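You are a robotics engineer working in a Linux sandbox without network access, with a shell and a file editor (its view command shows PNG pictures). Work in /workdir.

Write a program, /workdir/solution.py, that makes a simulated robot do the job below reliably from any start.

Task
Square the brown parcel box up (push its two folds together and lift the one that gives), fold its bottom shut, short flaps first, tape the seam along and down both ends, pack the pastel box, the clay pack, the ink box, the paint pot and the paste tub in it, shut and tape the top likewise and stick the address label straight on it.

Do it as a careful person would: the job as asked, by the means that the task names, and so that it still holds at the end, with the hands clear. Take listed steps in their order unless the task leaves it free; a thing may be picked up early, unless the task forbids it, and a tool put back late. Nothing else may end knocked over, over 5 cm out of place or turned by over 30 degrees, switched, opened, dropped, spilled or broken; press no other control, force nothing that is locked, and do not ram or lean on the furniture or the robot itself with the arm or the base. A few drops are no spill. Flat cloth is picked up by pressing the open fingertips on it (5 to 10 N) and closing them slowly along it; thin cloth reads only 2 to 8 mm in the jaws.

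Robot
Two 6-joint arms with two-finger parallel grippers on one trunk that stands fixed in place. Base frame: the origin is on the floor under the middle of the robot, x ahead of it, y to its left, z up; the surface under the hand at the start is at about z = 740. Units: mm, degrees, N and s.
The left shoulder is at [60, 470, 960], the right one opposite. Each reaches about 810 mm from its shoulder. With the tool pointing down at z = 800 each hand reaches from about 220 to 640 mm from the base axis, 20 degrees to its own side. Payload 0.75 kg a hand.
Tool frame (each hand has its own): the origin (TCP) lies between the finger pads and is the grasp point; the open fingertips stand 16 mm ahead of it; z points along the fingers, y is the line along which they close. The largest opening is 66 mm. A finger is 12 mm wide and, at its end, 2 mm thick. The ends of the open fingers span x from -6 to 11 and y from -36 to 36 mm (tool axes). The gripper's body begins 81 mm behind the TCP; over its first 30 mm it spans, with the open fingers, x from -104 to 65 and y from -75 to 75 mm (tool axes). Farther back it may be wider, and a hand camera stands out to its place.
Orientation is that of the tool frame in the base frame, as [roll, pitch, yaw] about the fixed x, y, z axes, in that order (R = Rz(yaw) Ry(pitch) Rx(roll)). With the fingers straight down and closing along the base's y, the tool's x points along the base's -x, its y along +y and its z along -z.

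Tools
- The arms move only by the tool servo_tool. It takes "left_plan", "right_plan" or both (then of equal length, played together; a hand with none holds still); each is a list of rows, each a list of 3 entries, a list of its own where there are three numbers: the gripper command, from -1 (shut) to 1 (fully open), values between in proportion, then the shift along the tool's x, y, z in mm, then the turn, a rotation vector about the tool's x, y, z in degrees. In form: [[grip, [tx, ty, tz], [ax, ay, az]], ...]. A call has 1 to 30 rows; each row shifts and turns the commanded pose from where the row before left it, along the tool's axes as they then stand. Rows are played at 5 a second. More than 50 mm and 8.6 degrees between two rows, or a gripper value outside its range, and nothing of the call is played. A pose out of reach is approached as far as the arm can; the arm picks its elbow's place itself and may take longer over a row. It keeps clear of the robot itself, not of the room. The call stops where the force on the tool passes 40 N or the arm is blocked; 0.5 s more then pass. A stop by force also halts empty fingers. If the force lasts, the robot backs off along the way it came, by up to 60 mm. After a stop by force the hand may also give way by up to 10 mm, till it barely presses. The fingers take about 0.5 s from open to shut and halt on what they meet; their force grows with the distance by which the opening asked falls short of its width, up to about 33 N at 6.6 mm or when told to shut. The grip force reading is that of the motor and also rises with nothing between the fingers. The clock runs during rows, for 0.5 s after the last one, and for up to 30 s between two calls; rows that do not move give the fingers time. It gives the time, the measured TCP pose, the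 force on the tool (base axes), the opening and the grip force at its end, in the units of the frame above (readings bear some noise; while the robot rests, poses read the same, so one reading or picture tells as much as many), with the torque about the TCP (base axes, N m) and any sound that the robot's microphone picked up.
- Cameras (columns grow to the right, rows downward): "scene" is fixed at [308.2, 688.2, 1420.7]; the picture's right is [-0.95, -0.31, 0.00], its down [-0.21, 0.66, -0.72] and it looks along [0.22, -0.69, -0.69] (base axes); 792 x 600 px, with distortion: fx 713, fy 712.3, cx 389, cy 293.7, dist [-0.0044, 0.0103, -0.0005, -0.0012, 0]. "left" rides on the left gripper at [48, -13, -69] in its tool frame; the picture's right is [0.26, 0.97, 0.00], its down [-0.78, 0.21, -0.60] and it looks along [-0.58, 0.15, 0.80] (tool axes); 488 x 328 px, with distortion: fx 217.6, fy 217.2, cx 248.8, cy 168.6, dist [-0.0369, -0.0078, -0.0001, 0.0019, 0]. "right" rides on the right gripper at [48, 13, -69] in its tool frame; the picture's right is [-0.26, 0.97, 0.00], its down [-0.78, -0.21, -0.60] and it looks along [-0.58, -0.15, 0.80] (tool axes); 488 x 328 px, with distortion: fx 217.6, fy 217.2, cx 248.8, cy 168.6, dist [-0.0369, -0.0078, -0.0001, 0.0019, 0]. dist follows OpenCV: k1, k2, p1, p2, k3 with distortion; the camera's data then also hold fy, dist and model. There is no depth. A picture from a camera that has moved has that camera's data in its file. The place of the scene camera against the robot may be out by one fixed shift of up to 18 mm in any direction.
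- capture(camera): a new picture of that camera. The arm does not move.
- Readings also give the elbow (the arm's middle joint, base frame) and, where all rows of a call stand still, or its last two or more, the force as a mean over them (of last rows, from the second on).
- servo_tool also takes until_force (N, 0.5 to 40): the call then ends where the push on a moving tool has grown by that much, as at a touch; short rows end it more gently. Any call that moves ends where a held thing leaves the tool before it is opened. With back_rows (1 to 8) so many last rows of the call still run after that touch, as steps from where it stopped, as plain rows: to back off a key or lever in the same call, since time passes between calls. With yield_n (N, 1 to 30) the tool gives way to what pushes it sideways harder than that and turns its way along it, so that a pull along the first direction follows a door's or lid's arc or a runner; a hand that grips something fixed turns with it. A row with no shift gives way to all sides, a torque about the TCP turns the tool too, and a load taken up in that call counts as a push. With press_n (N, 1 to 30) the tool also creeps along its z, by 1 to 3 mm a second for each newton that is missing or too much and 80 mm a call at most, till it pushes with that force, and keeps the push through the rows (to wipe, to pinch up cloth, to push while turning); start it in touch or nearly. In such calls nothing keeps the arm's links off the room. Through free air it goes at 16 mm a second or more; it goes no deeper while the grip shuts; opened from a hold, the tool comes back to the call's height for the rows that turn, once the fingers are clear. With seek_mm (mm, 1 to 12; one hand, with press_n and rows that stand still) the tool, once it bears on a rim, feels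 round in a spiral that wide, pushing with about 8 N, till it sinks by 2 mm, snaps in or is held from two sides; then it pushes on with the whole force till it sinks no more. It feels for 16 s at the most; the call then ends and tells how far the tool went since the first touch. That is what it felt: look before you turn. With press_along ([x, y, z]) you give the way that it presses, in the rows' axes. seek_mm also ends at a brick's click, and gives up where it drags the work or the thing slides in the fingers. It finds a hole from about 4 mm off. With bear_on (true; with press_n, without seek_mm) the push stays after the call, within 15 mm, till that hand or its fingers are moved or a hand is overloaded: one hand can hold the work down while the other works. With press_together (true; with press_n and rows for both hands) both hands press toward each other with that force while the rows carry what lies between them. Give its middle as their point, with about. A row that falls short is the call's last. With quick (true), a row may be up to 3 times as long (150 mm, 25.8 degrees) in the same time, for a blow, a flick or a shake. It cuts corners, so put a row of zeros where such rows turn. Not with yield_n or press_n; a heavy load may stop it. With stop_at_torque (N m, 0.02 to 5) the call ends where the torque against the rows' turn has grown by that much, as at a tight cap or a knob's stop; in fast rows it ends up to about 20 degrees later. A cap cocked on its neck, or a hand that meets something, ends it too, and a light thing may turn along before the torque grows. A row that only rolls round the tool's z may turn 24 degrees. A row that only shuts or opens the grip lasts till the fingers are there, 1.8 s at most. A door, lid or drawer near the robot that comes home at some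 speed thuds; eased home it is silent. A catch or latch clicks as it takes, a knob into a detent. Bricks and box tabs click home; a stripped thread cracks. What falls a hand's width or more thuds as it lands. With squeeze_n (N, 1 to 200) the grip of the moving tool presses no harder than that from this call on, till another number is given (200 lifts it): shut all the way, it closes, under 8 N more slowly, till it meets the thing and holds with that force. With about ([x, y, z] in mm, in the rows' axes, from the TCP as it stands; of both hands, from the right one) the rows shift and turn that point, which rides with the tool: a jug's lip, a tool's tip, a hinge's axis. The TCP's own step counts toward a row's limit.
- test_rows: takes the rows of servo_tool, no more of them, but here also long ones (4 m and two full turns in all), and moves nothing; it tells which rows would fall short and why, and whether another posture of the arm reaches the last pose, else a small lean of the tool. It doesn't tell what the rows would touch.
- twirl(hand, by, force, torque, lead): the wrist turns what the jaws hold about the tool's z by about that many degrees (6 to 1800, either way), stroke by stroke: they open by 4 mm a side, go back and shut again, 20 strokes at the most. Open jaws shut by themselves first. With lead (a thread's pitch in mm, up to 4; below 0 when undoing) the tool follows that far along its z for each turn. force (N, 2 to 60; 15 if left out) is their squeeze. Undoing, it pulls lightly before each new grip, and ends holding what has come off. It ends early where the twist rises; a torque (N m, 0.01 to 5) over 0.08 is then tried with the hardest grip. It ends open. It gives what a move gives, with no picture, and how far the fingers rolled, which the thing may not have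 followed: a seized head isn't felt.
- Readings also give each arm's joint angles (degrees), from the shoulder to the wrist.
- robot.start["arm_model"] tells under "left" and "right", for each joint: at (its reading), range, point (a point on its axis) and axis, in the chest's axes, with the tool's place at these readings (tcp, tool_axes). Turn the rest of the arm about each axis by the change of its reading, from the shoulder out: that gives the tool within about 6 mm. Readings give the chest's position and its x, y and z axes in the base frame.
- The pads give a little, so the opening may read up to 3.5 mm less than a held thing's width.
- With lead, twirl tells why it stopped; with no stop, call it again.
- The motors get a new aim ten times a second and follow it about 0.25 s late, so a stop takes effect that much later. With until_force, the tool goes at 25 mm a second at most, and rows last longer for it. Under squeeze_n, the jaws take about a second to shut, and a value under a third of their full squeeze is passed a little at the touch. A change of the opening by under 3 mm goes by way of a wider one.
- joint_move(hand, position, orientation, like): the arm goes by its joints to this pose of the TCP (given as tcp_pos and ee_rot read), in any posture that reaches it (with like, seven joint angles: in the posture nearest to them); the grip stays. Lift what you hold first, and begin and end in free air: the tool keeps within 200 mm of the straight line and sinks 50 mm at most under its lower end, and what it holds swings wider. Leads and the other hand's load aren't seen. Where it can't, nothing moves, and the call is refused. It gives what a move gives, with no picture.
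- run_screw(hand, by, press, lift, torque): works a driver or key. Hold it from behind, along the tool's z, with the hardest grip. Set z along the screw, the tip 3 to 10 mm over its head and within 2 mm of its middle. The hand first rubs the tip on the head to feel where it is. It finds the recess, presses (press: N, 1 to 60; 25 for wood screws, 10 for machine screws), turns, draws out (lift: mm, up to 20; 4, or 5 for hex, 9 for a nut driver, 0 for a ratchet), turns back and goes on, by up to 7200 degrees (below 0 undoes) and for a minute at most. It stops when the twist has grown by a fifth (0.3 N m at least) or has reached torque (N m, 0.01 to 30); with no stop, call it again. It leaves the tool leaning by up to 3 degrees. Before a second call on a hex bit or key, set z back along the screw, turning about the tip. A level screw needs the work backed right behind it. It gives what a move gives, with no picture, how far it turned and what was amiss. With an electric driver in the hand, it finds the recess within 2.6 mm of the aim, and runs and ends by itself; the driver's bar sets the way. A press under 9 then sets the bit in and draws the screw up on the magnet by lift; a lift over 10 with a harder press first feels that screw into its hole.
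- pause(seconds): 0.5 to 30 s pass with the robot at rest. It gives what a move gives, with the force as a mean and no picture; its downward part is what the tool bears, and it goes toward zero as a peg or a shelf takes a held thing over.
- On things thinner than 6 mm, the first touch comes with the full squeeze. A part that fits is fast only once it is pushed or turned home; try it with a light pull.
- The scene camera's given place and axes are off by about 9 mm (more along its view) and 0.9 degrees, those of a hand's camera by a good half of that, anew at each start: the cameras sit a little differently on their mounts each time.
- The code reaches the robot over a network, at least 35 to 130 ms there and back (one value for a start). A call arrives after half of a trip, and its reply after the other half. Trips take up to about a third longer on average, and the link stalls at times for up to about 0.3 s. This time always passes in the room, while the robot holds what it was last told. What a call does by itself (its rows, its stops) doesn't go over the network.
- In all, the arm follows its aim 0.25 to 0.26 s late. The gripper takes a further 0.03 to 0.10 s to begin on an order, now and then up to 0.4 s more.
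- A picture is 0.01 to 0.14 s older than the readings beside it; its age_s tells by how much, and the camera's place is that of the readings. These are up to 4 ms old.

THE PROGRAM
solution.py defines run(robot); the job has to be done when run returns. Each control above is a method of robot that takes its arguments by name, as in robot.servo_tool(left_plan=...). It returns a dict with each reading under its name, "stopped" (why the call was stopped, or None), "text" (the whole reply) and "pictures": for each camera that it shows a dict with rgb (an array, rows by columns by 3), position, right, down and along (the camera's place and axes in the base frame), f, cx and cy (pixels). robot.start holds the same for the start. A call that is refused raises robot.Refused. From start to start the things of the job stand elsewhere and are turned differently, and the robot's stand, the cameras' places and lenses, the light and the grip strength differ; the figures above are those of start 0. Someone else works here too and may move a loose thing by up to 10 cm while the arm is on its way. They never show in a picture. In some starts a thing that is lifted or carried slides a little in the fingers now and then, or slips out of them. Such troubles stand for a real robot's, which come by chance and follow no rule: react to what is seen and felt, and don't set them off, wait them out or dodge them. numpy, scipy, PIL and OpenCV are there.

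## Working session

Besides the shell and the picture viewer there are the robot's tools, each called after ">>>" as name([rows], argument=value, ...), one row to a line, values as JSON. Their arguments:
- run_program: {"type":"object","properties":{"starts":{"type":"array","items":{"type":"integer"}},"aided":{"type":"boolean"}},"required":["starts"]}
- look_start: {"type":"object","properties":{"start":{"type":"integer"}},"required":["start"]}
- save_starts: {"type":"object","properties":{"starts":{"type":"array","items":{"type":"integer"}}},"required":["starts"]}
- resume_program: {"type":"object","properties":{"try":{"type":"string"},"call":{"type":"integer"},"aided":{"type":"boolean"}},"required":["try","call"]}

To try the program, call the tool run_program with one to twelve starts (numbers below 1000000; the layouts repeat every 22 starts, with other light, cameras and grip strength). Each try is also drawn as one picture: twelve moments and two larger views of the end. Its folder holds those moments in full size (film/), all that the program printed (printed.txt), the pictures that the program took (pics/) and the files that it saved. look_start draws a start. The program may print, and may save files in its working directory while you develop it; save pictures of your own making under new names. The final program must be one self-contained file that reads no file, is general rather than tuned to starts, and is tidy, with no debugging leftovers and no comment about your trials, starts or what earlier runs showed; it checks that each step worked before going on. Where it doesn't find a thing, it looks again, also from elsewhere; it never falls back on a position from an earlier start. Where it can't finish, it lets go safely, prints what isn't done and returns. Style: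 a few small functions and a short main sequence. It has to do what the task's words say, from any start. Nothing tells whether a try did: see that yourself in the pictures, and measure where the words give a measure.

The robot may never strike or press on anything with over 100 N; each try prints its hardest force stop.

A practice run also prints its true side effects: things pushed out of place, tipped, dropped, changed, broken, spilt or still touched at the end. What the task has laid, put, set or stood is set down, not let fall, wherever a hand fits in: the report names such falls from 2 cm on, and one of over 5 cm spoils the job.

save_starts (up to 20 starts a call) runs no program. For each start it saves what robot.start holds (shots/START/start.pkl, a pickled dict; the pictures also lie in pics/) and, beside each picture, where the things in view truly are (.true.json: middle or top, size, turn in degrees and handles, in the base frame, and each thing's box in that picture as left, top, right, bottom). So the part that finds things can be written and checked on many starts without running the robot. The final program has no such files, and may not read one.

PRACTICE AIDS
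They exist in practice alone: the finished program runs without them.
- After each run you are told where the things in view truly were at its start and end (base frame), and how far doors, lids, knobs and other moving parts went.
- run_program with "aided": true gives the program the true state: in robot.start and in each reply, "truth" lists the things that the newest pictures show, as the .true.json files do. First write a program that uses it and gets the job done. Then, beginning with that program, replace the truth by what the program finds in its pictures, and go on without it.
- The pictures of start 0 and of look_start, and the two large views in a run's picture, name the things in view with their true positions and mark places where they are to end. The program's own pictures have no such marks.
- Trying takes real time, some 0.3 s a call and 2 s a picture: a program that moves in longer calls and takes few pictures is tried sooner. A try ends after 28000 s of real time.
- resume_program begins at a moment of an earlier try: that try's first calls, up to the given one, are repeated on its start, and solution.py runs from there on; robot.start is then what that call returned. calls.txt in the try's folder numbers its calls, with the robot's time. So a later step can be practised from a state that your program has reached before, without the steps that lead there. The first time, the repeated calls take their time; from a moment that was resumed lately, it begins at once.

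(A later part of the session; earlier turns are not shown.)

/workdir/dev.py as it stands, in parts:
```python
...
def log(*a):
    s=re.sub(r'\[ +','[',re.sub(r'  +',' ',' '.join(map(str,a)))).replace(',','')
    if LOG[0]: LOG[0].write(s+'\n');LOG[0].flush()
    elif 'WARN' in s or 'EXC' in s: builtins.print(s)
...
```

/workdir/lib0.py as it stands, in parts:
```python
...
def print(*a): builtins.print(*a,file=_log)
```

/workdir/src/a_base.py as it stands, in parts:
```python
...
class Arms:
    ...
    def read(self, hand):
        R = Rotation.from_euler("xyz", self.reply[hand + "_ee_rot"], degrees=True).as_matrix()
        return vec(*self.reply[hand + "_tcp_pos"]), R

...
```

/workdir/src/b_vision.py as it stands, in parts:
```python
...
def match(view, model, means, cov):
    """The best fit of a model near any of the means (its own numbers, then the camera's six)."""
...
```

```bash
cd /workdir && sed -n '/^#86 /,/^#92 /p' runs/095_start36/log.txt | cut -c1-125 | sed 's/ w[0-9.]*//g' | grep -v fit; sed -n 86,89p runs/095_start36/calls.txt | cut -c1-200; cat > t19.py <<'E'
import sys,re,pickle
import dev
for d in sys.argv[1:]:
    o=''
    for l in open(d+'/log.txt'):
        m=re.match(r'#(\d+) (\w+):(\d+) .*? w([\d.]+).*RO\[(.*?)\].*foot(-?\d+) t(\d+)',l)
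        if m:
            u,v,z=m[5].split()
            if m[2]=='run_tape' and m[3]=='3': o+=f'\n{d[-2:]} #{m[1]}'
            elif m[2] in('up_the_far_end','down_the_near_end') and int(m[3])>=7 or (m[2],m[3])==('cut_off','4'): o+=f' {u},{z}/{float(m[4])-22:.0f}'
            elif m[2]=='on_the_flaps': o+='.'
        elif 'heard' in l and o: o+=''.join(w[0].upper() for w in re.findall('rip|snap|thud',l))
        elif 'PRINT' in l and o: o+=' !'+l[33:60]
        elif 'NOTE tape' in l: o+=l[-22:-1]
    print('\n'.join(o.strip().split('\n')[:3]))
E
NOMALLOC=1 python3 t19.py runs/092_start{58,61,52,64}; sed -n '/^#200 /,/^#211 /p' runs/095_start61/log.txt | cut -c1-150
```

```text
#86 crack_open:21 t157 r:[464 -172 872] e[25 -34 3] F[-2 -19 2] l:[476 198 740] e[2 1 3] F[1 1 10]
#87 crack_open:21 t158 r:[481 -166 888] e[40 -51 4] F[-4 -24 8] l:[476 198 740] e[3 1 3] F[0 1 9]
#88 crack_open:24 t161 r:[462 -278 870] e[30 -57 7] F[6 1 -2] l:[476 198 741] e[3 1 3] F[-1 0 0]
#89 crack_open:25 t163 l:[468 212 899] e[1 0 9] F[0 -1 -3] r:[462 -278 948] e[29 -57 6] F[1 1 -3]
#90 look:2 t170 l:[449 137 995] e[3 3 8] F[4 -4 1] r:[476 -193 1000] e[37 -55 4] F[5 2 2]
#91 look:2 t172 l:[432 115 1027] e[2 3 7] F[4 -4 0] r:[471 -162 1024] e[40 -53 4] F[5 4 1]
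#95 slide_flat:5 t180 l:[420 153 889] e[2 1 7] F[0 0 1] r:[495 -176 888] e[40 -56 5] F[-5 -3 0]
#96 slide_flat:5 t181 l:[416 158 875] e[0 1 5] F[1 -1 2] r:[495 -179 875] e[41 -55 5] F[-6 -3 -1]
#97 slide_flat:6 t182 l:[421 158 763] e[5 1 6] F[0 0 2] r:[496 -179 768] e[42 -55 6] F[0 0 2]
#98 slide_flat:7 t183 l:[420 158 760] e[5 1 6] F[1 -1 2] r:[495 -178 764] e[42 -55 4] F[0 1 1]
#99 slide_flat:7 t184 l:[420 159 756] e[4 2 5] F[0 1 2] r:[496 -179 761] e[42 -55 4] F[1 1 0]
#100 slide_flat:7 t185 l:[420 159 753] e[4 2 5] F[-1 0 2] r:[496 -179 758] e[42 -55 4] F[0 0 1]
#101 slide_flat:7 t185 l:[419 160 749] e[3 2 4] F[-2 1 2] r:[495 -179 755] e[42 -55 4] F[1 1 2]
#102 slide_flat:7 t186 l:[419 159 748] e[4 2 6] F[-4 4 7] r:[496 -179 753] e[42 -56 5] F[0 0 3]
#103 slide_flat:7 t187 l:[422 157 748] e[6 0 9] F[-6 4 11] r:[496 -180 753] e[42 -56 8] F[-5 -3 9]
#104 slide_flat:7 t188 r:[498 -179 752] e[44 -56 10] F[-3 -2 11]
#105 slide_flat:7 t188 l:[423 157 748] e[7 0 12] F[-9 8 17]
#106 slide_flat:10 t190 l:[416 147 748] e[8 7 3] F[-1 4 6] r:[477 -196 753] e[37 -54 3] F[5 4 1]
#107 slide_flat:12 t192 l:[414 146 748] e[13 12 2] F[4 2 5] r:[472 -179 753] e[59 -74 3] F[0 -9 11]
#108 slide_flat:12 t194 l:[410 143 748] e[13 13 3] F[4 2 5] r:[456 -152 753] e[65 -72 3] F[1 -7 12]
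#109 slide_flat:13 t197 l:[414 142 779] e[4 0 6] F[0 -1 -3] r:[494 -207 781] e[38 -55 3] F[0 0 -3]
#110 slide_flat:14 t198 l:[410 139 875] e[3 0 5] F[0 0 -3] r:[475 -194 871] e[36 -52 1] F[1 0 -3]
#111 look:2 t205 l:[438 87 971] e[4 2 6] F[2 -2 -3] r:[473 -187 970] e[37 -49 3] F[4 2 0]
#112 look:2 t206 l:[438 80 984] e[4 2 4] F[2 0 -2] r:[471 -193 983] e[35 -48 4] F[4 2 0]
#116 crack_open:10 t215 l:[466 165 894] e[1 0 5] F[-3 3 0] r:[474 -256 898] e[30 -49 4] F[-3 -1 1]
#117 crack_open:10 t217 l:[464 187 876] e[1 -2 6] F[-5 3 -1] r:[468 -278 877] e[28 -48 5] F[-6 -1 0]
#118 crack_open:11 t218 l:[467 188 765] e[3 0 5] F[1 1 1] r:[466 -282 765] e[26 -50 3] F[1 0 2]
#119 crack_open:12 t220 l:[463 189 758] e[0 0 -2] F[-2 1 1] r:[461 -269 762] e[22 -37 0] F[-4 -1 2]
#120 crack_open:12 t220 l:[463 187 761] e[0 -1 1] F[6 -4 -4] r:[453 -257 761] e[13 -25 -1] F[1 1 2]
#121 crack_open:13 t222 l:[463 188 740] e[-1 -1 7] F[-11 8 16] r:[452 -260 742] e[13 -28 4] F[-10 -5 15]
#122 crack_open:15 t224 r:[457 -257 746] e[17 -33 0] F[-4 -1 1]
#123 crack_open:17 t226 r:[463 -228 745] e[21 -36 1] F[-4 -1 2]
#124 crack_open:21 t228 r:[458 -253 747] e[18 -26 3] F[5 2 -4] l:[457 177 741] e[-5 -11 3] F[4 -2 -1]
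#125 crack_open:21 t229 r:[453 -246 751] e[13 -20 4] F[2 1 -3] l:[449 164 742] e[-13 -23 4] F[3 -1 -2]
#126 crack_open:21 t230 r:[452 -240 760] e[12 -14 5] F[3 1 -3] l:[445 155 743] e[-17 -32 5] F[4 -2 -2]
#127 crack_open:24 t233 r:[464 -266 864] e[24 -42 2] F[5 2 -2] l:[459 182 741] e[-4 -6 3] F[3 -2 -1]
#128 crack_open:25 t234 l:[465 209 891] e[0 -1 1] F[0 0 -3] r:[466 -267 944] e[26 -43 2] F[1 0 -2]
#129 look:2 t241 l:[448 133 989] e[1 1 1] F[5 -4 0] r:[473 -185 994] e[31 -44 -1] F[3 2 -1]
#130 look:2 t243 l:[433 110 1022] e[0 1 2] F[3 -4 0] r:[467 -152 1018] e[34 -41 -2] F[4 3 0]
#134 slide_flat:5 t252 l:[401 114 887] e[1 1 1] F[1 -1 1] r:[475 -201 887] e[31 -42 2] F[-5 -2 0]
#135 slide_flat:5 t253 l:[394 115 870] e[0 1 0] F[1 -2 2] r:[472 -207 872] e[30 -42 2] F[-4 -2 0]
#136 slide_flat:6 t254 l:[397 114 760] e[3 0 3] F[1 -1 1] r:[471 -209 767] e[29 -44 4] F[1 1 2]
#137 slide_flat:7 t255 l:[397 114 758] e[3 0 4] F[1 -1 2] r:[470 -210 761] e[28 -45 1] F[-1 0 2]
#138 slide_flat:7 t256 l:[396 115 754] e[2 1 3] F[-1 0 2] r:[470 -210 759] e[28 -45 2] F[-1 0 2]
#139 slide_flat:7 t257 l:[396 115 750] e[2 1 2] F[-1 1 2] r:[470 -210 754] e[28 -45 0] F[-1 -1 2]
#140 slide_flat:7 t257 l:[396 115 749] e[2 1 4] F[-1 2 5] r:[471 -210 753] e[29 -45 2] F[-3 -1 6]
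#141 slide_flat:7 t258 l:[397 114 748] e[3 0 6] F[-4 4 9] r:[471 -210 752] e[29 -45 4] F[-5 -2 9]
#142 slide_flat:7 t259 r:[472 -210 752] e[30 -45 7] F[-5 -4 13]
#143 slide_flat:10 t261 l:[406 122 752] e[-2 -5 6] F[-4 1 6] r:[471 -206 750] e[32 -52 -1] F[-6 -6 10]
#144 slide_flat:12 t263 l:[410 131 751] e[2 1 5] F[2 -1 5] r:[465 -181 750] e[48 -63 0] F[-3 -10 12]
#145 slide_flat:12 t264 l:[412 133 751] e[5 5 5] F[1 2 6] r:[456 -163 751] e[56 -64 1] F[2 -8 13]
#146 slide_flat:13 t267 l:[414 134 779] e[3 1 3] F[1 0 -4] r:[485 -206 778] e[30 -43 2] F[3 1 -3]
#147 slide_flat:14 t268 l:[409 127 871] e[2 0 1] F[0 0 -3] r:[468 -193 870] e[29 -39 0] F[0 1 -3]
#148 look:2 t275 l:[436 74 968] e[2 1 2] F[1 -2 -1] r:[464 -188 969] e[28 -40 2] F[4 3 0]
#149 look:2 t276 l:[436 66 984] e[2 0 4] F[1 -2 -2] r:[465 -196 982] e[29 -40 2] F[4 2 -1]
#153 crack_open:10 t285 l:[465 153 892] e[0 -1 3] F[-4 3 0] r:[465 -248 896] e[23 -37 2] F[-2 -1 0]
#154 crack_open:10 t287 l:[463 177 873] e[0 -2 3] F[-4 2 0] r:[463 -278 875] e[22 -37 4] F[-5 -1 0]
#155 crack_open:11 t289 l:[463 177 762] e[0 -1 2] F[0 0 2] r:[461 -282 764] e[20 -39 3] F[0 0 1]
#156 crack_open:12 t290 l:[465 178 760] e[1 0 0] F[-4 2 1] r:[457 -268 762] e[16 -26 1] F[-1 -1 2]
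#157 crack_open:12 t290 r:[450 -260 760] e[9 -17 -1] F[-2 -1 1]
#158 crack_open:13 t292 l:[466 175 740] e[2 -2 7] F[-9 7 13] r:[451 -260 740] e[10 -18 3] F[-8 -4 13]
#159 crack_open:15 t294 r:[452 -257 744] e[11 -23 -2] F[-5 -2 1]
#160 crack_open:17 t296 r:[456 -229 743] e[14 -26 -2] F[-4 -2 2]
#161 crack_open:21 t298 r:[452 -241 743] e[11 -13 0] F[4 2 -2] l:[462 165 742] e[-4 -10 4] F[-4 3 2]
#162 crack_open:21 t299 r:[452 -237 747] e[11 -10 0] F[4 -1 -4] l:[457 157 743] e[-9 -18 5] F[-3 6 2]
#163 crack_open:21 t300 r:[452 -238 754] e[11 -11 -1] F[2 -4 -4] l:[458 156 742] e[-8 -19 5] F[-2 7 1]
#164 crack_open:21 t301 r:[454 -237 765] e[12 -12 -1] F[-1 -9 -4] l:[458 156 743] e[-7 -19 5] F[-3 11 0] lw5
#165 crack_open:21 t302 r:[455 -236 780] e[14 -13 0] F[-1 -9 -4] l:[458 155 742] e[-8 -19 4] F[-3 10 0] lw9
#166 crack_open:21 t303 r:[454 -232 794] e[12 -12 1] F[0 -3 -4] l:[459 159 741] e[-7 -16 3] F[-3 4 1] lw6
#167 crack_open:21 t304 r:[456 -224 819] e[14 -15 0] F[0 0 -4] l:[461 162 741] e[-5 -13 3] F[0 -1 3]
#168 crack_open:21 t306 r:[461 -213 848] e[18 -23 1] F[1 1 -4] l:[461 163 741] e[-5 -12 3] F[0 -2 6]
#169 crack_open:21 t308 r:[464 -192 871] e[19 -25 0] F[0 0 -3] l:[461 163 741] e[-5 -12 3] F[-1 -3 7]
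#170 crack_open:21 t310 r:[467 -169 886] e[21 -25 0] F[-4 -3 0] l:[461 163 741] e[-5 -12 3] F[-1 -4 5]
#171 crack_open:24 t312 r:[461 -268 863] e[20 -33 1] F[5 2 -1] l:[465 170 741] e[-1 -5 3] F[-3 1 1]
#172 crack_open:25 t314 l:[465 197 892] e[1 -1 2] F[0 -1 -3] r:[463 -267 943] e[21 -32 1] F[0 1 -3]
#173 look:2 t320 l:[450 124 982] e[0 0 0] F[3 -3 0] r:[467 -189 989] e[23 -32 -2] F[3 2 -1]
#174 look:2 t323 l:[434 100 1019] e[1 1 0] F[4 -4 0] r:[460 -153 1017] e[27 -31 -3] F[5 3 0]
#178 crack_open:10 t331 l:[458 151 904] e[-1 -1 2] F[-4 2 0] r:[478 -251 903] e[21 -33 2] F[-4 -2 0]
#179 crack_open:10 t334 l:[458 168 873] e[0 -3 2] F[-4 3 0] r:[471 -281 873] e[19 -33 3] F[-4 -1 0]
#180 crack_open:11 t335 l:[459 170 762] e[1 0 2] F[1 -1 2] r:[471 -285 764] e[19 -34 3] F[1 0 2]
#181 crack_open:12 t336 l:[458 170 759] e[0 0 -1] F[2 -1 0] r:[464 -275 759] e[12 -24 -2] F[1 0 2]
#182 crack_open:12 t337 r:[459 -264 759] e[7 -13 -1] F[4 3 -3]
#183 crack_open:13 t339 l:[456 171 740] e[-2 1 7] F[-10 8 19] r:[459 -267 739] e[7 -16 3] F[-4 -2 12]
#184 crack_open:15 t340 r:[461 -261 743] e[9 -18 0] F[-4 -3 2]
#185 crack_open:17 t343 r:[466 -235 742] e[13 -24 0] F[-4 -3 2]
#186 crack_open:21 t344 r:[461 -243 743] e[9 -8 1] F[5 2 -3] l:[453 161 741] e[-4 -10 3] F[6 -2 0]
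#187 crack_open:21 t345 r:[460 -240 745] e[7 -5 1] F[3 -1 -4] l:[449 156 741] e[-7 -15 3] F[4 0 -1]
#188 crack_open:21 t346 r:[458 -240 753] e[6 -6 0] F[2 -4 -4] l:[448 155 741] e[-8 -16 4] F[2 5 -1]
#189 crack_open:21 t347 r:[461 -240 765] e[9 -7 1] F[0 -10 -3] l:[448 154 742] e[-8 -16 4] F[1 9 -2]
#190 crack_open:21 t348 r:[462 -237 779] e[10 -7 1] F[0 -9 -4] l:[449 155 741] e[-7 -15 4] F[1 7 -2] lw4
#191 crack_open:21 t349 r:[461 -235 792] e[9 -8 1] F[4 0 -3] l:[449 157 741] e[-7 -13 3] F[-1 2 0] lw5
#192 crack_open:21 t351 r:[463 -232 818] e[10 -16 0] F[3 2 -2] l:[449 159 741] e[-7 -12 3] F[1 -3 0]
#193 crack_open:21 t353 r:[470 -217 848] e[17 -19 2] F[2 1 -2] l:[452 164 741] e[-4 -7 3] F[1 -2 0]
#194 crack_open:21 t355 r:[471 -195 870] e[17 -21 0] F[0 1 -2] l:[453 166 740] e[-3 -4 3] F[1 -2 -1]
#195 crack_open:21 t356 r:[473 -173 886] e[19 -23 1] F[-4 -1 0] l:[453 167 741] e[-3 -4 3] F[2 -2 -2]
#196 crack_open:24 t359 r:[471 -274 864] e[19 -31 2] F[6 1 -3] l:[453 168 741] e[-3 -3 3] F[3 -2 -2]
#197 crack_open:25 t360 l:[457 189 890] e[-2 -2 0] F[0 1 -2] r:[472 -275 945] e[20 -31 2] F[-1 0 -3]
#198 look:2 t367 l:[450 117 981] e[-1 0 0] F[5 -4 0] r:[471 -194 989] e[22 -29 -2] F[3 2 0]
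#199 look:2 t370 l:[436 92 1019] e[0 1 -1] F[4 -3 0] r:[459 -158 1017] e[23 -29 -3] F[4 3 0]
#203 crack_open:10 t378 l:[456 144 903] e[0 -2 1] F[-2 2 0] r:[482 -261 900] e[21 -30 2] F[-4 -2 0]
#204 crack_open:10 t380 l:[454 162 873] e[0 -1 3] F[-3 2 0] r:[481 -288 876] e[21 -31 4] F[-4 0 0]
#205 crack_open:11 t382 l:[456 162 764] e[2 -1 4] F[2 -1 2] r:[479 -289 767] e[19 -31 5] F[-1 0 5]
#206 crack_open:12 t383 l:[454 163 758] e[0 0 -2] F[1 0 1] r:[470 -278 760] e[10 -20 -2] F[0 1 2]
#207 crack_open:12 t384 l:[454 163 759] e[0 0 -1] F[-4 3 1] r:[463 -268 760] e[3 -9 -2] F[4 2 -3]
#208 crack_open:13 t386 l:[455 161 740] e[1 -2 7] F[-8 8 15] r:[464 -272 742] e[4 -13 4] F[-9 -5 15]
#209 crack_open:15 t387 r:[467 -267 747] e[7 -16 -1] F[-3 -2 2]
#210 crack_open:17 t390 r:[470 -239 745] e[11 -20 -1] F[-3 -2 3]
#211 crack_open:21 t391 r:[467 -246 747] e[7 -7 1] F[4 2 -3] l:[451 152 742] e[-4 -9 5] F[-1 1 -2]
#212 crack_open:21 t392 r:[465 -246 749] e[6 -7 0] F[5 -3 -4] l:[450 148 743] e[-5 -13 5] F[-2 5 -1]
#213 crack_open:21 t393 r:[465 -247 757] e[5 -8 0] F[3 -6 -4] l:[451 147 744] e[-4 -14 6] F[-1 8 -1]
#214 crack_open:21 t394 r:[466 -246 769] e[6 -9 1] F[1 -10 -2] l:[453 146 745] e[-2 -15 7] F[-1 11 -1] lw11
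#215 crack_open:21 t395 r:[470 -242 785] e[10 -8 3] F[1 -8 -2] l:[453 146 745] e[-2 -15 7] F[-3 10 -1] lw16
#216 crack_open:21 t396 r:[469 -240 798] e[9 -9 3] F[1 -3 -4] l:[453 150 744] e[-2 -11 6] F[-2 5 -2] lw10
#217 crack_open:21 t398 r:[471 -234 822] e[11 -14 1] F[1 0 -3] l:[454 153 743] e[-1 -8 6] F[2 -1 -1] lw7
#218 crack_open:21 t399 r:[474 -222 848] e[15 -20 0] F[0 -1 -4] l:[456 158 743] e[1 -3 5] F[-1 2 -1] lw7
#219 crack_open:21 t401 r:[480 -207 872] e[20 -30 0] F[0 -5 -3] l:[461 165 742] e[6 3 5] F[0 3 1] lw7
#220 crack_open:21 t403 r:[488 -196 886] e[29 -41 0] F[-4 -9 2] l:[464 169 742] e[9 8 5] F[-1 6 0] lw11
#221 crack_open:24 t405 r:[477 -278 863] e[17 -27 1] F[5 2 -2] l:[458 160 743] e[2 -1 5] F[0 0 -2]
#222 crack_open:25 t407 l:[454 185 889] e[0 1 -1] F[0 0 -2] r:[478 -279 943] e[18 -28 1] F[0 1 -2]
#223 look:2 t414 l:[450 111 980] e[0 1 -1] F[4 -4 0] r:[471 -197 990] e[19 -27 -1] F[4 4 0]
#224 look:2 t416 l:[438 86 1018] e[1 1 -2] F[4 -4 1] r:[456 -161 1018] e[19 -25 -2] F[4 3 1]
#228 crack_open:10 t424 l:[457 144 906] e[0 -1 2] F[-4 4 0] r:[493 -246 906] e[17 -27 1] F[-5 -3 0]
#229 crack_open:10 t427 l:[455 164 874] e[1 -2 3] F[-2 2 0] r:[492 -279 871] e[16 -26 1] F[-5 -1 0]
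#230 crack_open:11 t428 l:[454 167 760] e[1 1 0] F[1 0 2] r:[490 -282 763] e[14 -27 3] F[0 0 2]
#231 crack_open:12 t429 r:[484 -271 757] e[7 -16 -3] F[-5 -2 1]
#232 crack_open:12 t430 r:[478 -259 760] e[2 -5 0] F[3 1 -3]
#233 crack_open:13 t432 l:[454 167 740] e[0 2 7] F[-12 9 17] r:[482 -260 738] e[6 -5 2] F[-1 0 5]
#234 crack_open:15 t434 r:[482 -258 743] e[6 -11 0] F[-4 -2 2]
#235 crack_open:17 t436 r:[482 -232 739] e[8 -17 -1] F[-3 -4 2]
#236 crack_open:21 t437 r:[477 -235 739] e[2 -3 -2] F[5 1 -4] l:[459 164 742] e[1 -3 4] F[-3 4 0]
#237 crack_open:21 t438 r:[478 -236 741] e[3 -4 -3] F[5 -4 -3] l:[459 162 743] e[1 -5 5] F[-2 10 1] lw3
#238 crack_open:21 t439 r:[480 -236 750] e[5 -4 -2] F[7 -7 -3] l:[459 161 743] e[1 -6 6] F[-2 11 0] lw6
#239 crack_open:21 t440 r:[482 -234 764] e[7 -4 0] F[6 -10 -2] l:[460 160 744] e[2 -7 7] F[-2 14 1] lw12
#240 crack_open:21 t441 r:[481 -230 779] e[6 -2 2] F[6 -8 -2] l:[461 160 744] e[3 -6 6] F[-2 12 0] lw17
#241 crack_open:21 t442 r:[480 -227 792] e[5 -3 1] F[6 -2 -2] l:[460 162 744] e[2 -5 6] F[-3 7 -1] lw16
#242 crack_open:21 t444 r:[481 -224 816] e[7 -10 -1] F[4 1 -3] l:[460 163 743] e[2 -4 6] F[1 2 -1] lw9
#243 crack_open:21 t446 r:[486 -212 847] e[13 -16 1] F[1 -1 -3] l:[461 166 743] e[3 -1 5] F[-1 2 0] lw9
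#244 crack_open:21 t447 r:[491 -199 870] e[19 -27 1] F[2 -4 -2] l:[465 171 742] e[6 4 5] F[-2 4 0] lw9
#245 crack_open:21 t449 r:[498 -186 885] e[27 -38 0] F[-3 -9 2] l:[468 176 742] e[9 8 4] F[-2 5 1] lw14
#246 crack_open:24 t451 r:[491 -271 862] e[14 -23 0] F[5 3 -2] l:[462 167 743] e[4 0 5] F[-2 1 0]
#247 crack_open:25 t453 l:[453 184 891] e[0 -3 1] F[1 0 -2] r:[491 -271 943] e[14 -24 1] F[1 1 -2]
#248 look:2 t460 l:[455 115 977] e[0 0 -1] F[4 -3 0] r:[478 -192 988] e[15 -22 -1] F[4 3 0]
#249 look:2 t463 l:[444 88 1019] e[0 0 -1] F[3 -3 0] r:[460 -155 1017] e[16 -23 -3] F[5 4 0]
#253 slide_flat:5 t471 l:[417 114 888] e[0 0 -1] F[1 0 1] r:[486 -174 889] e[18 -22 0] F[-4 -3 0]
#254 slide_flat:5 t472 l:[409 120 869] e[-1 0 -1] F[1 0 2] r:[484 -180 868] e[17 -23 -2] F[-5 -4 0]
#255 slide_flat:6 t474 l:[412 121 758] e[2 0 1] F[1 -1 2] r:[481 -182 761] e[14 -25 -2] F[0 0 1]
#256 slide_flat:7 t474 l:[411 121 753] e[1 1 -1] F[-1 1 2] r:[481 -182 758] e[14 -25 -2] F[0 -1 2]
#257 slide_flat:7 t475 l:[411 121 750] e[1 1 -1] F[0 1 2] r:[481 -183 755] e[14 -26 -2] F[-1 -1 2]
#258 slide_flat:7 t476 l:[411 121 749] e[1 1 1] F[-2 2 5] r:[481 -183 753] e[14 -26 -1] F[-5 -2 5]
#259 slide_flat:7 t477 l:[411 121 748] e[2 0 3] F[-5 5 10] r:[482 -183 753] e[15 -26 2] F[-5 -4 9]
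#260 slide_flat:10 t478 l:[410 134 749] e[3 -2 2] F[4 -5 2] r:[462 -175 753] e[23 -29 2] F[6 2 5]
#261 slide_flat:12 t480 l:[409 139 749] e[3 2 3] F[3 -3 3] r:[456 -165 752] e[32 -40 2] F[2 -5 9]
#262 slide_flat:12 t481 l:[409 139 749] e[5 4 3] F[2 0 6] r:[452 -156 752] e[39 -45 2] F[1 -9 13]
#263 slide_flat:13 t483 l:[411 138 775] e[2 -1 0] F[0 0 -3] r:[467 -180 776] e[16 -24 -1] F[0 0 -3]
#264 slide_flat:14 t484 l:[411 137 870] e[3 1 0] F[0 1 -3] r:[455 -165 868] e[15 -20 -2] F[1 0 -2]
#265 look:2 t491 l:[435 82 965] e[1 0 0] F[1 0 -3] r:[451 -160 966] e[15 -19 0] F[4 3 -1]
#266 look:2 t493 l:[436 76 979] e[2 2 -1] F[1 -1 -2] r:[450 -166 978] e[15 -19 -1] F[4 3 0]
#270 crack_open:10 t501 l:[465 162 891] e[0 -1 1] F[-4 4 -1] r:[463 -229 895] e[15 -20 1] F[-4 -1 0]
#271 crack_open:10 t504 l:[463 185 872] e[0 -3 2] F[-5 2 -1] r:[460 -252 874] e[14 -19 2] F[-4 -2 0]
#272 crack_open:11 t505 l:[465 185 762] e[2 -1 2] F[0 -1 0] r:[460 -256 764] e[13 -21 2] F[0 1 2]
#273 crack_open:12 t506 l:[463 187 759] e[1 1 -1] F[0 0 1] r:[451 -244 761] e[5 -10 -1] F[1 0 2]
#274 crack_open:12 t507 r:[446 -235 762] e[0 0 0] F[-3 -1 1]
#275 crack_open:13 t509 l:[462 186 740] e[0 0 7] F[-8 7 17] r:[449 -236 743] e[3 -2 4] F[-6 -4 11]
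#276 crack_open:15 t510 r:[448 -233 745] e[2 -6 -1] F[-4 0 2]
#277 crack_open:17 t513 r:[453 -209 744] e[5 -14 -2] F[-5 -4 1] lw3
#278 crack_open:21 t514 r:[449 -211 745] e[2 -3 0] F[4 0 -3] l:[466 183 741] e[0 -3 3] F[-1 4 2] lw3
#279 crack_open:21 t515 r:[450 -213 747] e[2 -4 0] F[5 -4 -3] l:[466 180 741] e[0 -5 4] F[-3 10 2] lw4
#280 crack_open:21 t516 r:[450 -213 756] e[3 -5 0] F[2 -9 -4] l:[467 179 742] e[1 -7 4] F[-1 12 1] lw7
#281 crack_open:21 t517 r:[451 -212 767] e[4 -5 0] F[1 -13 -2] l:[467 179 741] e[1 -7 3] F[-1 15 1] lw11
#282 crack_open:21 t518 r:[455 -209 783] e[7 -4 3] F[-1 -11 -2] l:[468 179 741] e[1 -7 4] F[-2 13 0] lw17
#283 crack_open:21 t519 r:[454 -205 795] e[6 -5 1] F[0 -6 -3] l:[468 180 741] e[2 -6 3] F[0 4 4] lw20
#284 crack_open:21 t521 r:[457 -201 819] e[9 -11 0] F[0 -4 -4] l:[468 181 741] e[1 -5 3] F[0 2 6] lw18
#285 crack_open:21 t522 r:[463 -192 848] e[14 -21 1] F[0 -6 -2] l:[468 183 740] e[2 -3 3] F[-1 2 7] lw18
#286 crack_open:21 t524 r:[461 -162 873] e[11 -15 2] F[-2 -5 -1] l:[469 184 741] e[2 -2 3] F[0 1 5] lw43
#287 crack_open:21 t526 r:[461 -138 884] e[10 -14 -1] F[-4 -5 1] l:[469 184 741] e[2 -2 3] F[0 0 4] lw57
#288 crack_open:24 t528 r:[456 -241 863] e[10 -15 1] F[5 2 -3] l:[469 184 741] e[3 -2 3] F[2 -2 0] lw11
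#289 crack_open:25 t530 l:[464 207 891] e[0 -1 1] F[0 -1 -3] r:[458 -242 942] e[11 -15 0] F[1 1 -2] lw11
#290 look:2 t537 l:[451 133 983] e[0 0 -1] F[5 -4 1] r:[457 -160 992] e[10 -14 -2] F[6 4 0] lw11
#291 look:2 t539 l:[436 107 1018] e[0 0 -2] F[3 -2 0] r:[445 -126 1017] e[9 -14 -3] F[5 4 1] lw11
#295 bend_over:9 t546 l:[324 40 922] e[2 3 -1] F[0 0 2] r:[457 -249 896] e[7 -17 -2] F[-4 -1 -1] lw11
#296 bend_over:10 t547 l:[324 15 762] e[5 4 1] F[-1 4 2] r:[463 -240 760] e[12 -16 2] F[1 0 1] lw11
#297 bend_over:11 t548 l:[319 11 761] e[0 -1 -1] F[-2 4 2] r:[454 -230 756] e[3 -6 -1] F[1 0 2] lw11
#298 bend_over:11 t549 r:[449 -223 758] e[-1 1 0] F[1 0 -3] lw11
#299 bend_over:12 t552 l:[362 1 749] e[5 -5 11] F[-7 8 20] lw10
#300 bend_over:13 t553 r:[450 -212 758] e[-2 1 1] F[-5 -7 3] lw9
#301 bend_over:14 t560 r:[468 -18 869] e[9 -15 -3] F[-5 -8 1] bb4 lw104
#302 bend_over:14 t561 r:[467 13 856] e[7 -11 -3] F[-5 -8 1] lw119
#303 bend_over:15 t564 r:[465 -150 857] e[11 -13 -2] F[6 4 -1] lw107
#304 bend_over:16 t568 r:[461 -213 958] e[9 -11 0] F[0 0 -2] l:[308 85 962] e[-1 -1 -2] F[0 -1 -3] lw50
#305 look:2 t573 l:[438 111 1021] e[-1 -2 0] F[-3 2 0] r:[445 -115 1017] e[6 -9 -3] F[4 4 0] lw50
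== stand_on_end #308 real 890
#309 stand_up:7 t581 l:[320 326 1023] e[0 -4 -1] F[4 -3 2] r:[356 -53 943] e[5 -11 -8] F[0 1 2] lw50
#310 stand_up:8 t582 r:[355 -55 874] e[4 -12 -7] F[1 2 1] lw50
#311 stand_up:9 t583 r:[407 -44 858] e[5 -13 -7] F[-2 -4 2] lw50
#312 stand_up:10 t584 r:[408 -43 868] e[6 -12 -7] F[1 2 -3] lw50
#313 pinch_flap:1 t585 r:[409 -44 870] e[7 -13 -5] F[0 1 -1] bb-11 lw44
#314 stand_up:12 t586 r:[393 -39 927] e[0 -8 -5] F[1 4 -3] lw53
#315 stand_up:14 t593 r:[387 -130 993] e[3 -4 2] F[0 0 2] lw68
#316 stand_up:14 t594 r:[387 -132 983] e[4 -5 1] F[1 0 0] lw65
#317 stand_up:16 t596 r:[381 -122 959] e[3 -5 -3] F[-4 -4 -2] lw65
#318 stand_up:17 t596 r:[381 -122 954] e[3 -5 -3] F[-1 0 1] lw65
#319 stand_up:17 t597 r:[381 -121 949] e[4 -4 -3] F[-1 0 1] lw65
#320 stand_up:17 t598 r:[380 -118 948] e[2 -2 1] F[0 2 9] bb-3 lw65
#321 stand_up:17 t598 r:[380 -116 948] e[2 0 5] F[-1 0 14] bb-3 lw64
#322 stand_up:18 t600 r:[380 -119 939] e[2 -3 -3] F[1 0 1] lw64
#323 stand_up:19 t601 r:[365 -124 1031] e[2 -2 -4] F[0 1 -2] lw64
#324 look:2 t605 l:[361 117 1066] e[3 0 1] F[0 0 2] r:[367 -208 1069] e[9 -8 4] F[4 2 0] lw64
== square_up #327 real 949
#328 shear:5 t611 l:[372 53 1041] e[1 -1 1] F[-6 7 -4] r:[366 -121 1035] e[-3 0 -3] F[-4 -4 -2] | box[453 32 866]
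#329 shear:6 t612 l:[372 55 1040] e[1 1 1] F[7 -10 4] r:[371 -122 1039] e[2 0 1] F[-3 -4 -2] | box[453 32 866] y1
#330 shear:6 t613 r:[368 -123 1036] e[-1 -1 -2] F[-2 -2 0] | box[453 32 866] y179 t90 lw64
#331 shear:7 t615 l:[373 45 947] e[2 1 2] F[1 0 2] r:[388 -115 944] e[3 -2 -1] F[0 0 3] | box[453 32 866] y179 t9
#332 pinch_flap:1 t616 l:[373 45 945] e[1 0 1] F[-2 3 2] | box[453 34 866] y179 t89 fb-3 lw64
#333 pinch_flap:1 t617 r:[389 -116 942] e[4 -3 -3] F[0 -1 1] | box[453 32 867] y178 t90 bb-4 fb-4 lw65
#334 shear:10 t618 l:[371 44 975] e[0 -1 2] F[-4 6 -2] r:[388 -116 970] e[3 -3 -4] F[0 1 -4] | box[451 33 897] y179
#335 shear:12 t623 l:[318 67 973] e[1 1 0] F[-4 6 -3] r:[407 -108 969] e[1 -2 -5] F[5 5 1] | box[399 57 895] y-180 
#336 shear:13 t624 l:[317 65 975] e[0 0 1] F[-3 4 -1] | box[417 57 895] y-180 t90 bb-4 lw83
#337 shear:14 t626 l:[318 198 1036] e[-2 -1 2] F[3 -3 1] | box[423 56 896] y180 t90 bb-4 lw82
#338 shear:16 t629 r:[348 -161 966] e[1 -2 -4] F[4 6 -2] | box[459 -38 893] y144 t91 bb-4 lw81
#339 shear:17 t630 r:[349 -160 941] e[1 -1 1] F[-1 2 8] | box[460 -37 867] y145 t90 bb-5 lw81
#340 shear:18 t631 r:[349 -162 937] e[1 -2 -3] F[0 0 2] | box[460 -37 866] y145 t90 lw81
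#341 shear:19 t632 r:[337 -159 1026] e[1 0 -3] F[1 1 -3] | box[460 -37 866] y145 t90 lw81
#341 look:2 t632 l:[317 198 1035] e[-21 115 -19] F[3 -3 1] r:[337 -159 1026] e[-5 103 -29] F[1 1 -3] | box[460 -3
EXC SystemError('watchdog') ['square_up:1077' 'find_tube:864' 'find:832' 'look:822' 'go:331' 'move:284' 'play:84' 'play:292']
86 156.7 s servo_tool
87 158.2 s servo_tool
88 161.4 s servo_tool
89 162.9 s servo_tool
58 #228R 111,-38/1 109,-44/1 107,-38/2R 105,-23/2 100,-13/2R 104,-4/3 95,21/0R 89,16/0R..R.R.R.R.R.R.R -122,-8/0 -116,-8/1 -110,-22/2 -106,-37/3 -96,-35/3S -95,-36/3 -95,-33/3 60. 18.] [[36] [64]] !the ink box is no longer wh
58 #518 116,-38/1RSR 108,-45/2R 105,-36/2SR 102,-24/2 102,-13/2R 107,-3/2 99,22/0R 92,18/0....S.... -115,-9/1 -107,-8/2 -100,-19/2 -99,-30/2 -92,-38/3 -90,-35/3 -90,-30/3 -91,-30/3 -94,-32/3 -97,-33/3 !the tape did not sound like
58 #594R 121,-39/0SRSR 112,-45/2RSR 111,-35/2R 107,-24/2 105,-12/2R 106,-3/2 96,24/0R 93,18/0....S.... -111,-8/1 -100,-8/2 -98,-17/2 -97,-31/2 -89,-37/3 -88,-35/2 -88,-32/2 -89,-31/3 -92,-33/3 -94,-34/3 !the tape did not sound like
61 #203 128,-36/0R 120,-44/1 119,-37/1R 118,-18/2R 118,-11/2 106,-2/2 107,19/0R 102,13/0.R.R.R.R.R.R.R. -98,-16/2 -92,-17/3 -90,-23/3 -90,-40/3S -83,-46/3 -82,-46/3 -83,-41/359. 1. 18.] [[] [56]]
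61 #273 !stopped in row 3 (right han
52 #147R 109,-38/0 104,-42/1 104,-37/1R 104,-21/1R 103,-12/1 106,-3/1 94,23/0R 90,15/0.R.R.R.R.R.R.R. -129,-9/0R -127,-12/0 -127,-24/0R -126,-40/0 -122,-40/0 -115,-38/0S -114,-39/1 59. 25.] [[60] [64]]
52 #416R 120,-38/0SR 114,-44/1SR 113,-39/1 113,-21/1 113,-12/1R 107,-3/1 98,21/0R 93,16/-1.R.R.R.R.R.R.R.R -126,-10/0 -125,-10/0R -124,-25/0SR -123,-38/0 -118,-38/0 -112,-36/0S -111,-36/0 47. 26.] [[88] [88]]
64 #148 107,-41/0 100,-42/1R 100,-36/1R 98,-22/1 97,-13/1R 106,-4/1 96,21/0R 93,17/0.R.R.R.R.R.R.R.R -136,-6/0 -136,-9/0 -136,-19/0 -136,-33/0 -131,-33/0 -126,-32/0S -122,-32/1 61. 26.] [[40] [60]]
64 #418R 118,-39/0 112,-43/1 109,-37/1SR 109,-23/1 109,-13/1R 107,-4/1 92,23/0R 89,19/0.R.R.R.R.R.R.R.R -134,-6/0 -134,-6/0 -133,-20/0R -133,-30/0SR -131,-33/0 -128,-32/0 -125,-31/0S !stopped in row 11 (right ha
#200 up_the_far_end:3 t378 F[10 3 -3] w21.8 RO[126 -1 -41] p2.4 ld[1 -1 0] gun[190 2 93] foot-66 t90
#201 up_the_far_end:4 t379 F[11 2 -3] w21.8 l:[385 -68 915] e[6 0 7] F[0 -1 13] w49.6 RO[126 -3 -40] p2.4 ld[1 -1 2] gun[187 0 95] foot-64 t90
#202 up_the_far_end:7 t380 F[-4 -5 -6] w22.2 RO[117 0 -30] p2.4 ld[0 -3 3] gun[185 2 103] foot-55 t91
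 #203 heard: rip
#203 up_the_far_end:7 t381 F[12 0 -2] w22.9 RO[110 0 -38] p2.5 ld[0 -3 -1] gun[181 2 95] foot-62 t91
 #204 heard: rip
#204 up_the_far_end:7 t382 F[6 -1 -7] w23.5 RO[106 -2 -34] p2.4 ld[0 -3 -2] gun[177 1 99] foot-56 t91
#205 up_the_far_end:7 t384 F[6 -1 -7] w23.5 RO[105 -2 -22] p2.1 ld[0 -2 1] gun[175 0 112] foot-42 t91
#206 up_the_far_end:7 t385 F[-2 -4 -7] w23.5 RO[105 0 -12] p1.7 ld[0 0 2] gun[174 3 122] foot-32 t91
#207 up_the_far_end:11 t386 F[-4 -4 -7] w23.5 RO[107 0 -5] p1.5 ld[0 -1 2] gun[176 2 130] foot-24 t91
#208 up_the_far_end:12 t389 F[-6 -3 -8] w21.9 RO[96 1 27] p1.5 ld[0 0 3] gun[160 4 159] foot1 t90
 #209 heard: snap rip
#209 up_the_far_end:14 t391 F[8 3 5] w21.9 l:[385 -68 915] e[6 1 7] F[4 -4 13] w49.6 RO[89 1 13] p1.5 ld[0 2 0] gun[149 4 147] foot-11 t90
#210 on_the_flaps:2 t392 F[6 3 7] w21.9 RO[89 -3 13] p1.5 ld[0 4 0] gun[139 2 150] foot-5 t90
 #211 heard: rip
#211 on_the_flaps:2 t394 F[6 3 7] w21.9 RO[73 -2 12] p1.5 ld[-3 6 0] gun[113 3 154] foot-3 t90
```

```bash
cd /workdir && cat t15.py | head -20; python3 t15.py runs/092_start{58,61,52} runs/095_start{51,61} 2>&1 | cut -c1-220 | head -16; sed -n '/^#529 /,/^#538 /p' runs/092_start58/log.txt | head -14 | cut -c1-140
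```

```text
import sys,re
for d in sys.argv[1:]:
    L=open(f'{d}/log.txt').read()
    for m in re.finditer(r'run_tape:3 t.*?(return_gun:3|EXC)',L,re.S):
        top='top' if '== tape_top' in L[:m.start()] else 'bot';o=[];prev='';V=[]
        for l in m[0].split('\n'):
            g=re.search(r'#\d+ (\w+):(\d+) .* w(\d+) RO\[\S+ (\S+) .* gun\[\S+ (\S+) \S+\] foot\S+ t(\d+)',l)
            if not g: continue
            n=g[1][:2]
            if n=='al': continue
            o.append((' '+n if n!=prev else '')+f'{int(g[6])-(90 if n!="re" else 0):+d}');prev=n
            if n=='on': V.append(f'{g[4]}/{g[5]}')
        s=re.findall(r'orange.*x\[(\S+)',m[0])
        print(d[5:8],d[-2:],top,s[-1:],''.join(o),*V[::3])
092 58 bot ['50.3']  ru+0-1 up+0-1-1+0+1+0-1-2-3-2-3 on-3-4-4-4-4-4-5-4 do+1+1+1+2+2+3+4+5+6 cu+3+1-1+0-3 re+32 -1/-8 2/-6 3/-6
092 58 top ['48.7']  ru+0+0 up+0+0+0+1+0-1-2-2-2-1-2 on-4-4-5-5-5-6-5-6 do-1-1+0+0+0+2+3+4+4 cu+0-3-5-8-10-12-1-2 re+31 -2/-8 1/-8 0/-10
092 58 top ['49.1']  ru+0+0 up+0+0+0+1+1+0-1-2-2-1-3 on-4-4-5-5-5-5-5-6 do-2-1+0-1+0+2+3+3+3 cu-2-5-7-9-11-13-2-2 re+31 0/-7 0/-8 1/-9
092 58 top ['49.1']  ru+0+0 up+0+0+0+1+0+0-1-1-1-2-2 on-3-3-3-3-3-3-3-4 do-1+0+0+0+0+3+4+4+4 cu-1-3-6-2-2 re+32 -1/-6 2/-5 1/-7
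092 61 bot ['47.7']  ru-1+0 up+0+0+0+1+1+1+1+1+1+0-1 on-2-2-2-2-2-2-1-1 do+0+0+0+0+0+3+4+5+5 cu+0-2-4-1-2 re+33 -4/1 5/11 2/9
092 61 bot ['43.6']  ru-3-3 up+0-2 la-2+0+3+7
092 52 bot ['46.1']  ru-2+0 up+1+1+1+1+2+1+2+1+1+0+0 on-1-1-1-1-1-1-1-1 do+1+1+1+1+2+3+3+3+3 cu+2+1+1-3+0 re+31 -2/-2 2/3 2/5
092 52 top ['46.4']  ru-2+0 up+0+0+0+0+0+0+0+0+0+0+0 on-1-1-1-1-1-1-1-1 do+0+0+0+0+1+1+1+1+1 cu+1+1+1-1+0 re+31 -2/-2 1/1 -2/0
095 51 bot ['47.3'] 
095 51 bot ['48.6'] 
095 51 bot ['49.7'] 
095 51 bot ['47.8'] 
095 61 bot ['46.8'] 
095 61 bot ['46.3'] 
#529 up_the_far_end:7 t967 F[9 -1 -7] w24 RO[102 -2 -24] ld[0 -4 1] gun[178 -8 107] foot-49 t88
#530 up_the_far_end:7 t968 F[6 -2 -8] w24 RO[102 -2 -13] ld[0 -3 2] gun[177 -9 118] foot-38 t88
 #531 heard: rip
#531 up_the_far_end:11 t970 F[7 -3 -8] w24 RO[107 0 -3] ld[0 -2 2] gun[182 -7 128] foot-28 t88
#532 up_the_far_end:12 t972 F[2 1 -6] w22 RO[99 -2 22] ld[0 -1 2] gun[165 -9 150] foot-9 t89
 #533 heard: rip
#533 up_the_far_end:14 t974 F[6 3 5] w22 l:[382 -36 839] e[12 7 12] F[-2 6 27] w49 RO[92 5 18] ld[0 2 0] gun[152 -7 148] foot-12 t88
#534 on_the_flaps:2 t975 F[6 3 6] w22 RO[88 -2 18] ld[0 4 0] gun[142 -8 151] foot-6 t86
#535 on_the_flaps:2 t977 F[5 1 8] w22 RO[75 -2 18] ld[-3 5 0] gun[117 -10 155] foot-3 t86
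#536 on_the_flaps:2 t979 F[5 1 8] w22 RO[49 -1 18] ld[-6 6 0] gun[88 -8 156] foot-3 t85
#537 along_the_seam:7 t984 l:[403 7 875] e[2 3 1] F[-5 4 0] w34 RO[46 0 19] ld[-9 7 0] gun[86 -8 156] foot-3 t85
#538 along_the_seam:8 t986 l:[404 7 846] e[4 5 8] F[1 1 26] w32 RO[46 0 19] ld[-9 7 0] gun[85 -8 156] foot-3 t85
```

```bash
cd /workdir && cat > t15.py <<'E'
import sys,re,numpy as np
for d in sys.argv[1:]:
    L=open(f'{d}/log.txt').read()
    for m in list(re.finditer(r'run_tape:3 t.*?(return_gun:3|EXC)',L,re.S))[:2]:
        top='T' if '== tape_top' in L[:m.start()] else 'B';D={}
        for l in m[0].split('\n'):
            g=re.search(r'#\d+ (\w+):(\d+) .*? w([\d.]+) .*RO\[\S+ (\S+) .* gun\[\S+ (\S+) \S+\] foot\S+ t(\d+)',l)
            if g: D.setdefault(g[1][:2],[]).append((int(g[6])-90,int(g[5])-int(g[4]),round(float(g[3])-22)))
        f=lambda k,i:'%+d,%+d,%d'%D[k][i] if k in D and len(D[k])>max(i,-i-1) else '-'
        print(d[6:8],d[-2:],top,'air',f('up',1),'far',f('up',6),'on',f('on',1),f('on',5),'air',f('do',2),'near',f('do',-1),end=' || ' if top=='B' and '== tape_top' in L else '\n')
E
python3 t15.py runs/09[125]_*
```

```text
91 44 B air -1,+1,0 far +0,-1,1 on - - air +2,-2,0 near +7,-10,2 || 91 44 T air -1,+0,0 far -1,-1,1 on - - air +0,-4,0 near +5,-20,3
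91 46 B air +0,-2,0 far +1,-4,2 on - - air +2,-6,0 near +6,-16,2 || 91 46 T air +1,-3,0 far +1,-4,1 on - - air +1,-5,0 near +5,-16,1
91 48 B air +1,+4,0 far +2,+1,0 on - - air -1,+0,1 near -5,-1,1
91 48 B air +1,+4,0 far +1,+3,1 on - - air - near -
91 49 B air -1,+1,0 far +0,-1,1 on - - air +3,-4,0 near +5,-6,1 || 91 49 T air +0,-3,0 far +0,-2,1 on - - air +2,-4,0 near +3,-9,1
91 51 B air -2,+5,0 far -1,+3,1 on - - air - near -
91 51 B air - far - on - - air - near -
91 53 B air +0,+8,0 far +1,+6,0 on - - air -21,-40,0 near -21,-38,0
91 53 B air +0,+9,0 far +0,+8,0 on - - air -2,-5,1 near -3,-1,2
91 54 B air +0,-1,0 far +1,-3,1 on - - air +4,-1,-1 near +5,-1,1 || 91 54 T air +0,-2,0 far +1,-2,1 on - - air +2,+0,0 near +0,+5,0
91 56 B air +0,+2,0 far +1,+0,1 on - - air +4,-4,0 near +5,-7,1 || 91 56 T air -1,+3,0 far +0,+2,1 on - - air +2,-2,0 near +2,-13,0
91 58 B air +0,-3,0 far +1,-5,1 on - - air +3,-13,0 near +9,-19,2 || 91 58 T air +0,-3,0 far -1,-4,2 on - - air +1,-13,0 near +6,-30,3
91 59 B air -1,+1,0 far +1,-2,1 on - - air +3,-5,0 near +9,-13,2 || 91 59 T air -1,-1,0 far +0,-3,1 on - - air +1,-7,0 near +7,-18,2
91 61 B air -1,+4,0 far -2,+1,2 on - - air +1,-5,0 near +7,-20,3
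91 61 B air +0,+4,0 far -3,-1,2 on - - air +0,-5,0 near -2,-1,0
91 64 B air +0,-3,0 far +1,-3,1 on - - air +2,-6,0 near +5,-16,1
91 64 B air +0,-3,0 far +1,-5,1 on - - air +1,-6,0 near +5,-18,1
92 47 B air -1,-2,0 far +1,-4,1 on +0,+2,0 +0,+3,0 air +4,-3,0 near +4,-3,0 || 92 47 T air +0,-5,-1 far +1,-7,2 on -2,-5,-1 -1,-5,-1 air +3,-10,0 near +5,-15,1
92 48 B air +0,+3,0 far +1,+0,2 on -1,+5,0 +0,+3,0 air +2,-5,0 near +3,-8,0 || 92 48 T air +1,-1,0 far +2,-2,1 on +0,+1,0 +0,-1,0 air +1,-8,0 near +2,-15,1
92 52 B air +1,-1,0 far +2,-4,1 on -1,+1,0 -1,+1,0 air +1,-1,0 near +3,-7,0 || 92 52 T air +0,-3,0 far +0,-4,1 on -1,+0,-1 -1,+0,-1 air +0,-2,-1 near +1,-5,0
92 53 B air +0,+7,0 far +1,+6,0 on -1,+10,0 +0,+7,0 air +4,-4,0 near +4,-5,0 || 92 53 T air +1,+6,0 far +1,+6,1 on -1,+8,0 +0,+5,0 air +3,-8,0 near +4,-8,0
92 54 B air +1,-3,0 far +1,-3,1 on +0,+0,0 +0,+2,0 air +4,-1,0 near +4,-2,0 || 92 54 T air +1,-2,0 far +1,-3,1 on -1,+0,0 -1,+1,0 air +2,-3,0 near +3,-5,0
92 58 B air -1,-5,0 far -1,-6,2 on -4,-7,0 -4,-8,0 air +1,-12,0 near +6,-21,3 || 92 58 T air +0,-4,0 far -2,-6,2 on -4,-8,0 -6,-10,0 air +0,-14,0 near +4,-29,2
92 61 B air +0,+4,0 far +1,+0,2 on -2,+6,0 -2,+7,0 air +0,+5,0 near +5,-12,3
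92 61 B air -2,+14,0 far - on - - air - near -
92 62 B air +0,+7,0 far +2,+4,1 on -1,+9,0 +0,+8,0 air +3,+0,0 near +3,-2,0 || 92 62 T air +1,+5,0 far +1,+5,1 on -2,+8,0 -1,+6,0 air +1,-1,0 near +1,-1,0
92 64 B air +0,-3,0 far +0,-4,1 on -1,+0,0 -1,+0,0 air +3,-8,0 near +4,-10,0 || 92 64 T air +1,-2,0 far +2,-4,1 on -1,+0,0 -1,-1,0 air +3,-7,0 near +3,-9,0
95 45 B air +0,-1,0 far +1,-3,1 on +0,+0,0 +0,+2,0 air +3,-8,0 near +3,-8,0
95 47 B air +1,-4,0 far +1,-6,0 on -1,-2,0 -1,-1,0 air +0,-10,0 near +1,-14,0
95 51 B air +0,+1,0 far +0,+0,1 on - - air - near -
95 51 B air +0,+2,0 far +1,+1,1 on - - air - near -
95 57 B air +0,+4,0 far +1,+2,1 on -1,+7,0 +0,+6,0 air +1,-2,0 near +2,-4,0
95 58 B air +0,-3,0 far +1,-4,1 on +0,-2,-1 +0,-2,-1 air +4,-11,-1 near +4,-13,0
95 58 B air +0,-2,0 far +1,-3,1 on -1,-1,0 -1,-1,0 air +3,-9,0 near +4,-11,0
95 61 B air +0,+3,0 far +1,+2,2 on +0,+5,0 +0,+7,0 air +3,-4,0 near +3,-6,0
95 61 B air +0,+3,-1 far +1,+3,1 on +0,+6,0 +0,+5,0 air - near -
95 62 B air +0,+8,0 far +1,+5,1 on -1,+9,0 -1,+9,0 air +2,+1,0 near +2,+0,0
```

```bash
cd /workdir && cat t6.py | head -20; NOMALLOC=1 python3 t6.py 095_start45 095_start57 092_start52 092_start54
```

```text
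from t3 import *
k=0
for run in sys.argv[1:]:
  for f in sorted(glob.glob(f'runs/{run}/ov/*.pkl')):
    if 'tape_shows' not in pickle.load(open(f,'rb'))['where']: continue
    d,a,v=load(f);box=d['box'];top=B.TOP if d['T']['box']['centre'][2]<800 else B.BOTTOM;s=B.SIDE[d['cam']];im=v.rgb[:,:,::-1].copy()
    for z in (8,16,24,32,40):
        P=[box(s*114,w,top-z) for w in(-52,-9,9,52)];c=v.colours(P);print(f[5:],z,I(np.nan_to_num(100*(c[:,1]-c[:,2]))),I(np.nan_to_num(100*(c[:,1]-c[0,1])))) if z in(16,32) else 0
        for p in v.pixels(v.local(np.array(P))): cv2.circle(im,tuple(I(p).tolist()),1,(0,255,0),-1)
    cv2.imwrite(f'v/e{k}.png',im);k+=1
095_start45/ov/247.pkl 16 [ 40 102 100  41] [  0 -17 -21   1]
095_start45/ov/247.pkl 32 [43 93 98 41] [  0 -19 -29   0]
095_start45/ov/248.pkl 16 [60 87 75 54] [ 0  4  6 12]
095_start45/ov/248.pkl 32 [59 88 83 60] [0 3 5 9]
095_start57/ov/292.pkl 16 [ 40 102 104  41] [  0 -17 -19   2]
095_start57/ov/292.pkl 32 [44 98 97 43] [  0 -16 -23   0]
095_start57/ov/293.pkl 16 [53 72 70 52] [ 0  8 12 11]
095_start57/ov/293.pkl 32 [57 90 76 56] [0 0 7 8]
092_start52/ov/200.pkl 16 [ 42 109 101  43] [  0 -17 -18   7]
092_start52/ov/200.pkl 32 [ 41 101 100  43] [  0 -17 -25   4]
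092_start52/ov/201.pkl 16 [56 75 77 57] [ 0  2  4 10]
092_start52/ov/201.pkl 32 [63 89 89 62] [ 0  6  6 15]
092_start52/ov/469.pkl 16 [40 91 97 47] [  0 -12 -11   2]
092_start52/ov/469.pkl 32 [42 95 89 45] [ 0 -8 -9  6]
092_start52/ov/470.pkl 16 [62 86 90 64] [ 0 -3 -2  2]
092_start52/ov/470.pkl 32 [63 89 83 65] [ 0 -1 -1  1]
092_start54/ov/207.pkl 16 [ 38 100 101  38] [  0 -14 -15   6]
092_start54/ov/207.pkl 32 [41 93 95 40] [  0 -14 -14   5]
092_start54/ov/208.pkl 16 [58 83 79 58] [0 0 4 7]
092_start54/ov/208.pkl 32 [59 90 78 57] [ 0 -1  3  3]
092_start54/ov/492.pkl 16 [38 85 91 41] [  0 -14 -12   7]
092_start54/ov/492.pkl 32 [39 91 92 40] [ 0 -8 -9  9]
092_start54/ov/493.pkl 16 [63 88 86 60] [ 0 -3  0  1]
092_start54/ov/493.pkl 32 [65 80 82 64] [ 0 -2  2  1]
```

```bash
cd /workdir && python3 -c "
import cv2,numpy as np
ims=[cv2.imread(f'v/e{k}.png')[20:280,90:410] for k in range(8)]
cv2.imwrite('/tmp/m.png',np.vstack([np.hstack(ims[:4]),np.hstack(ims[4:])]))"
```

```text
(no output)
```

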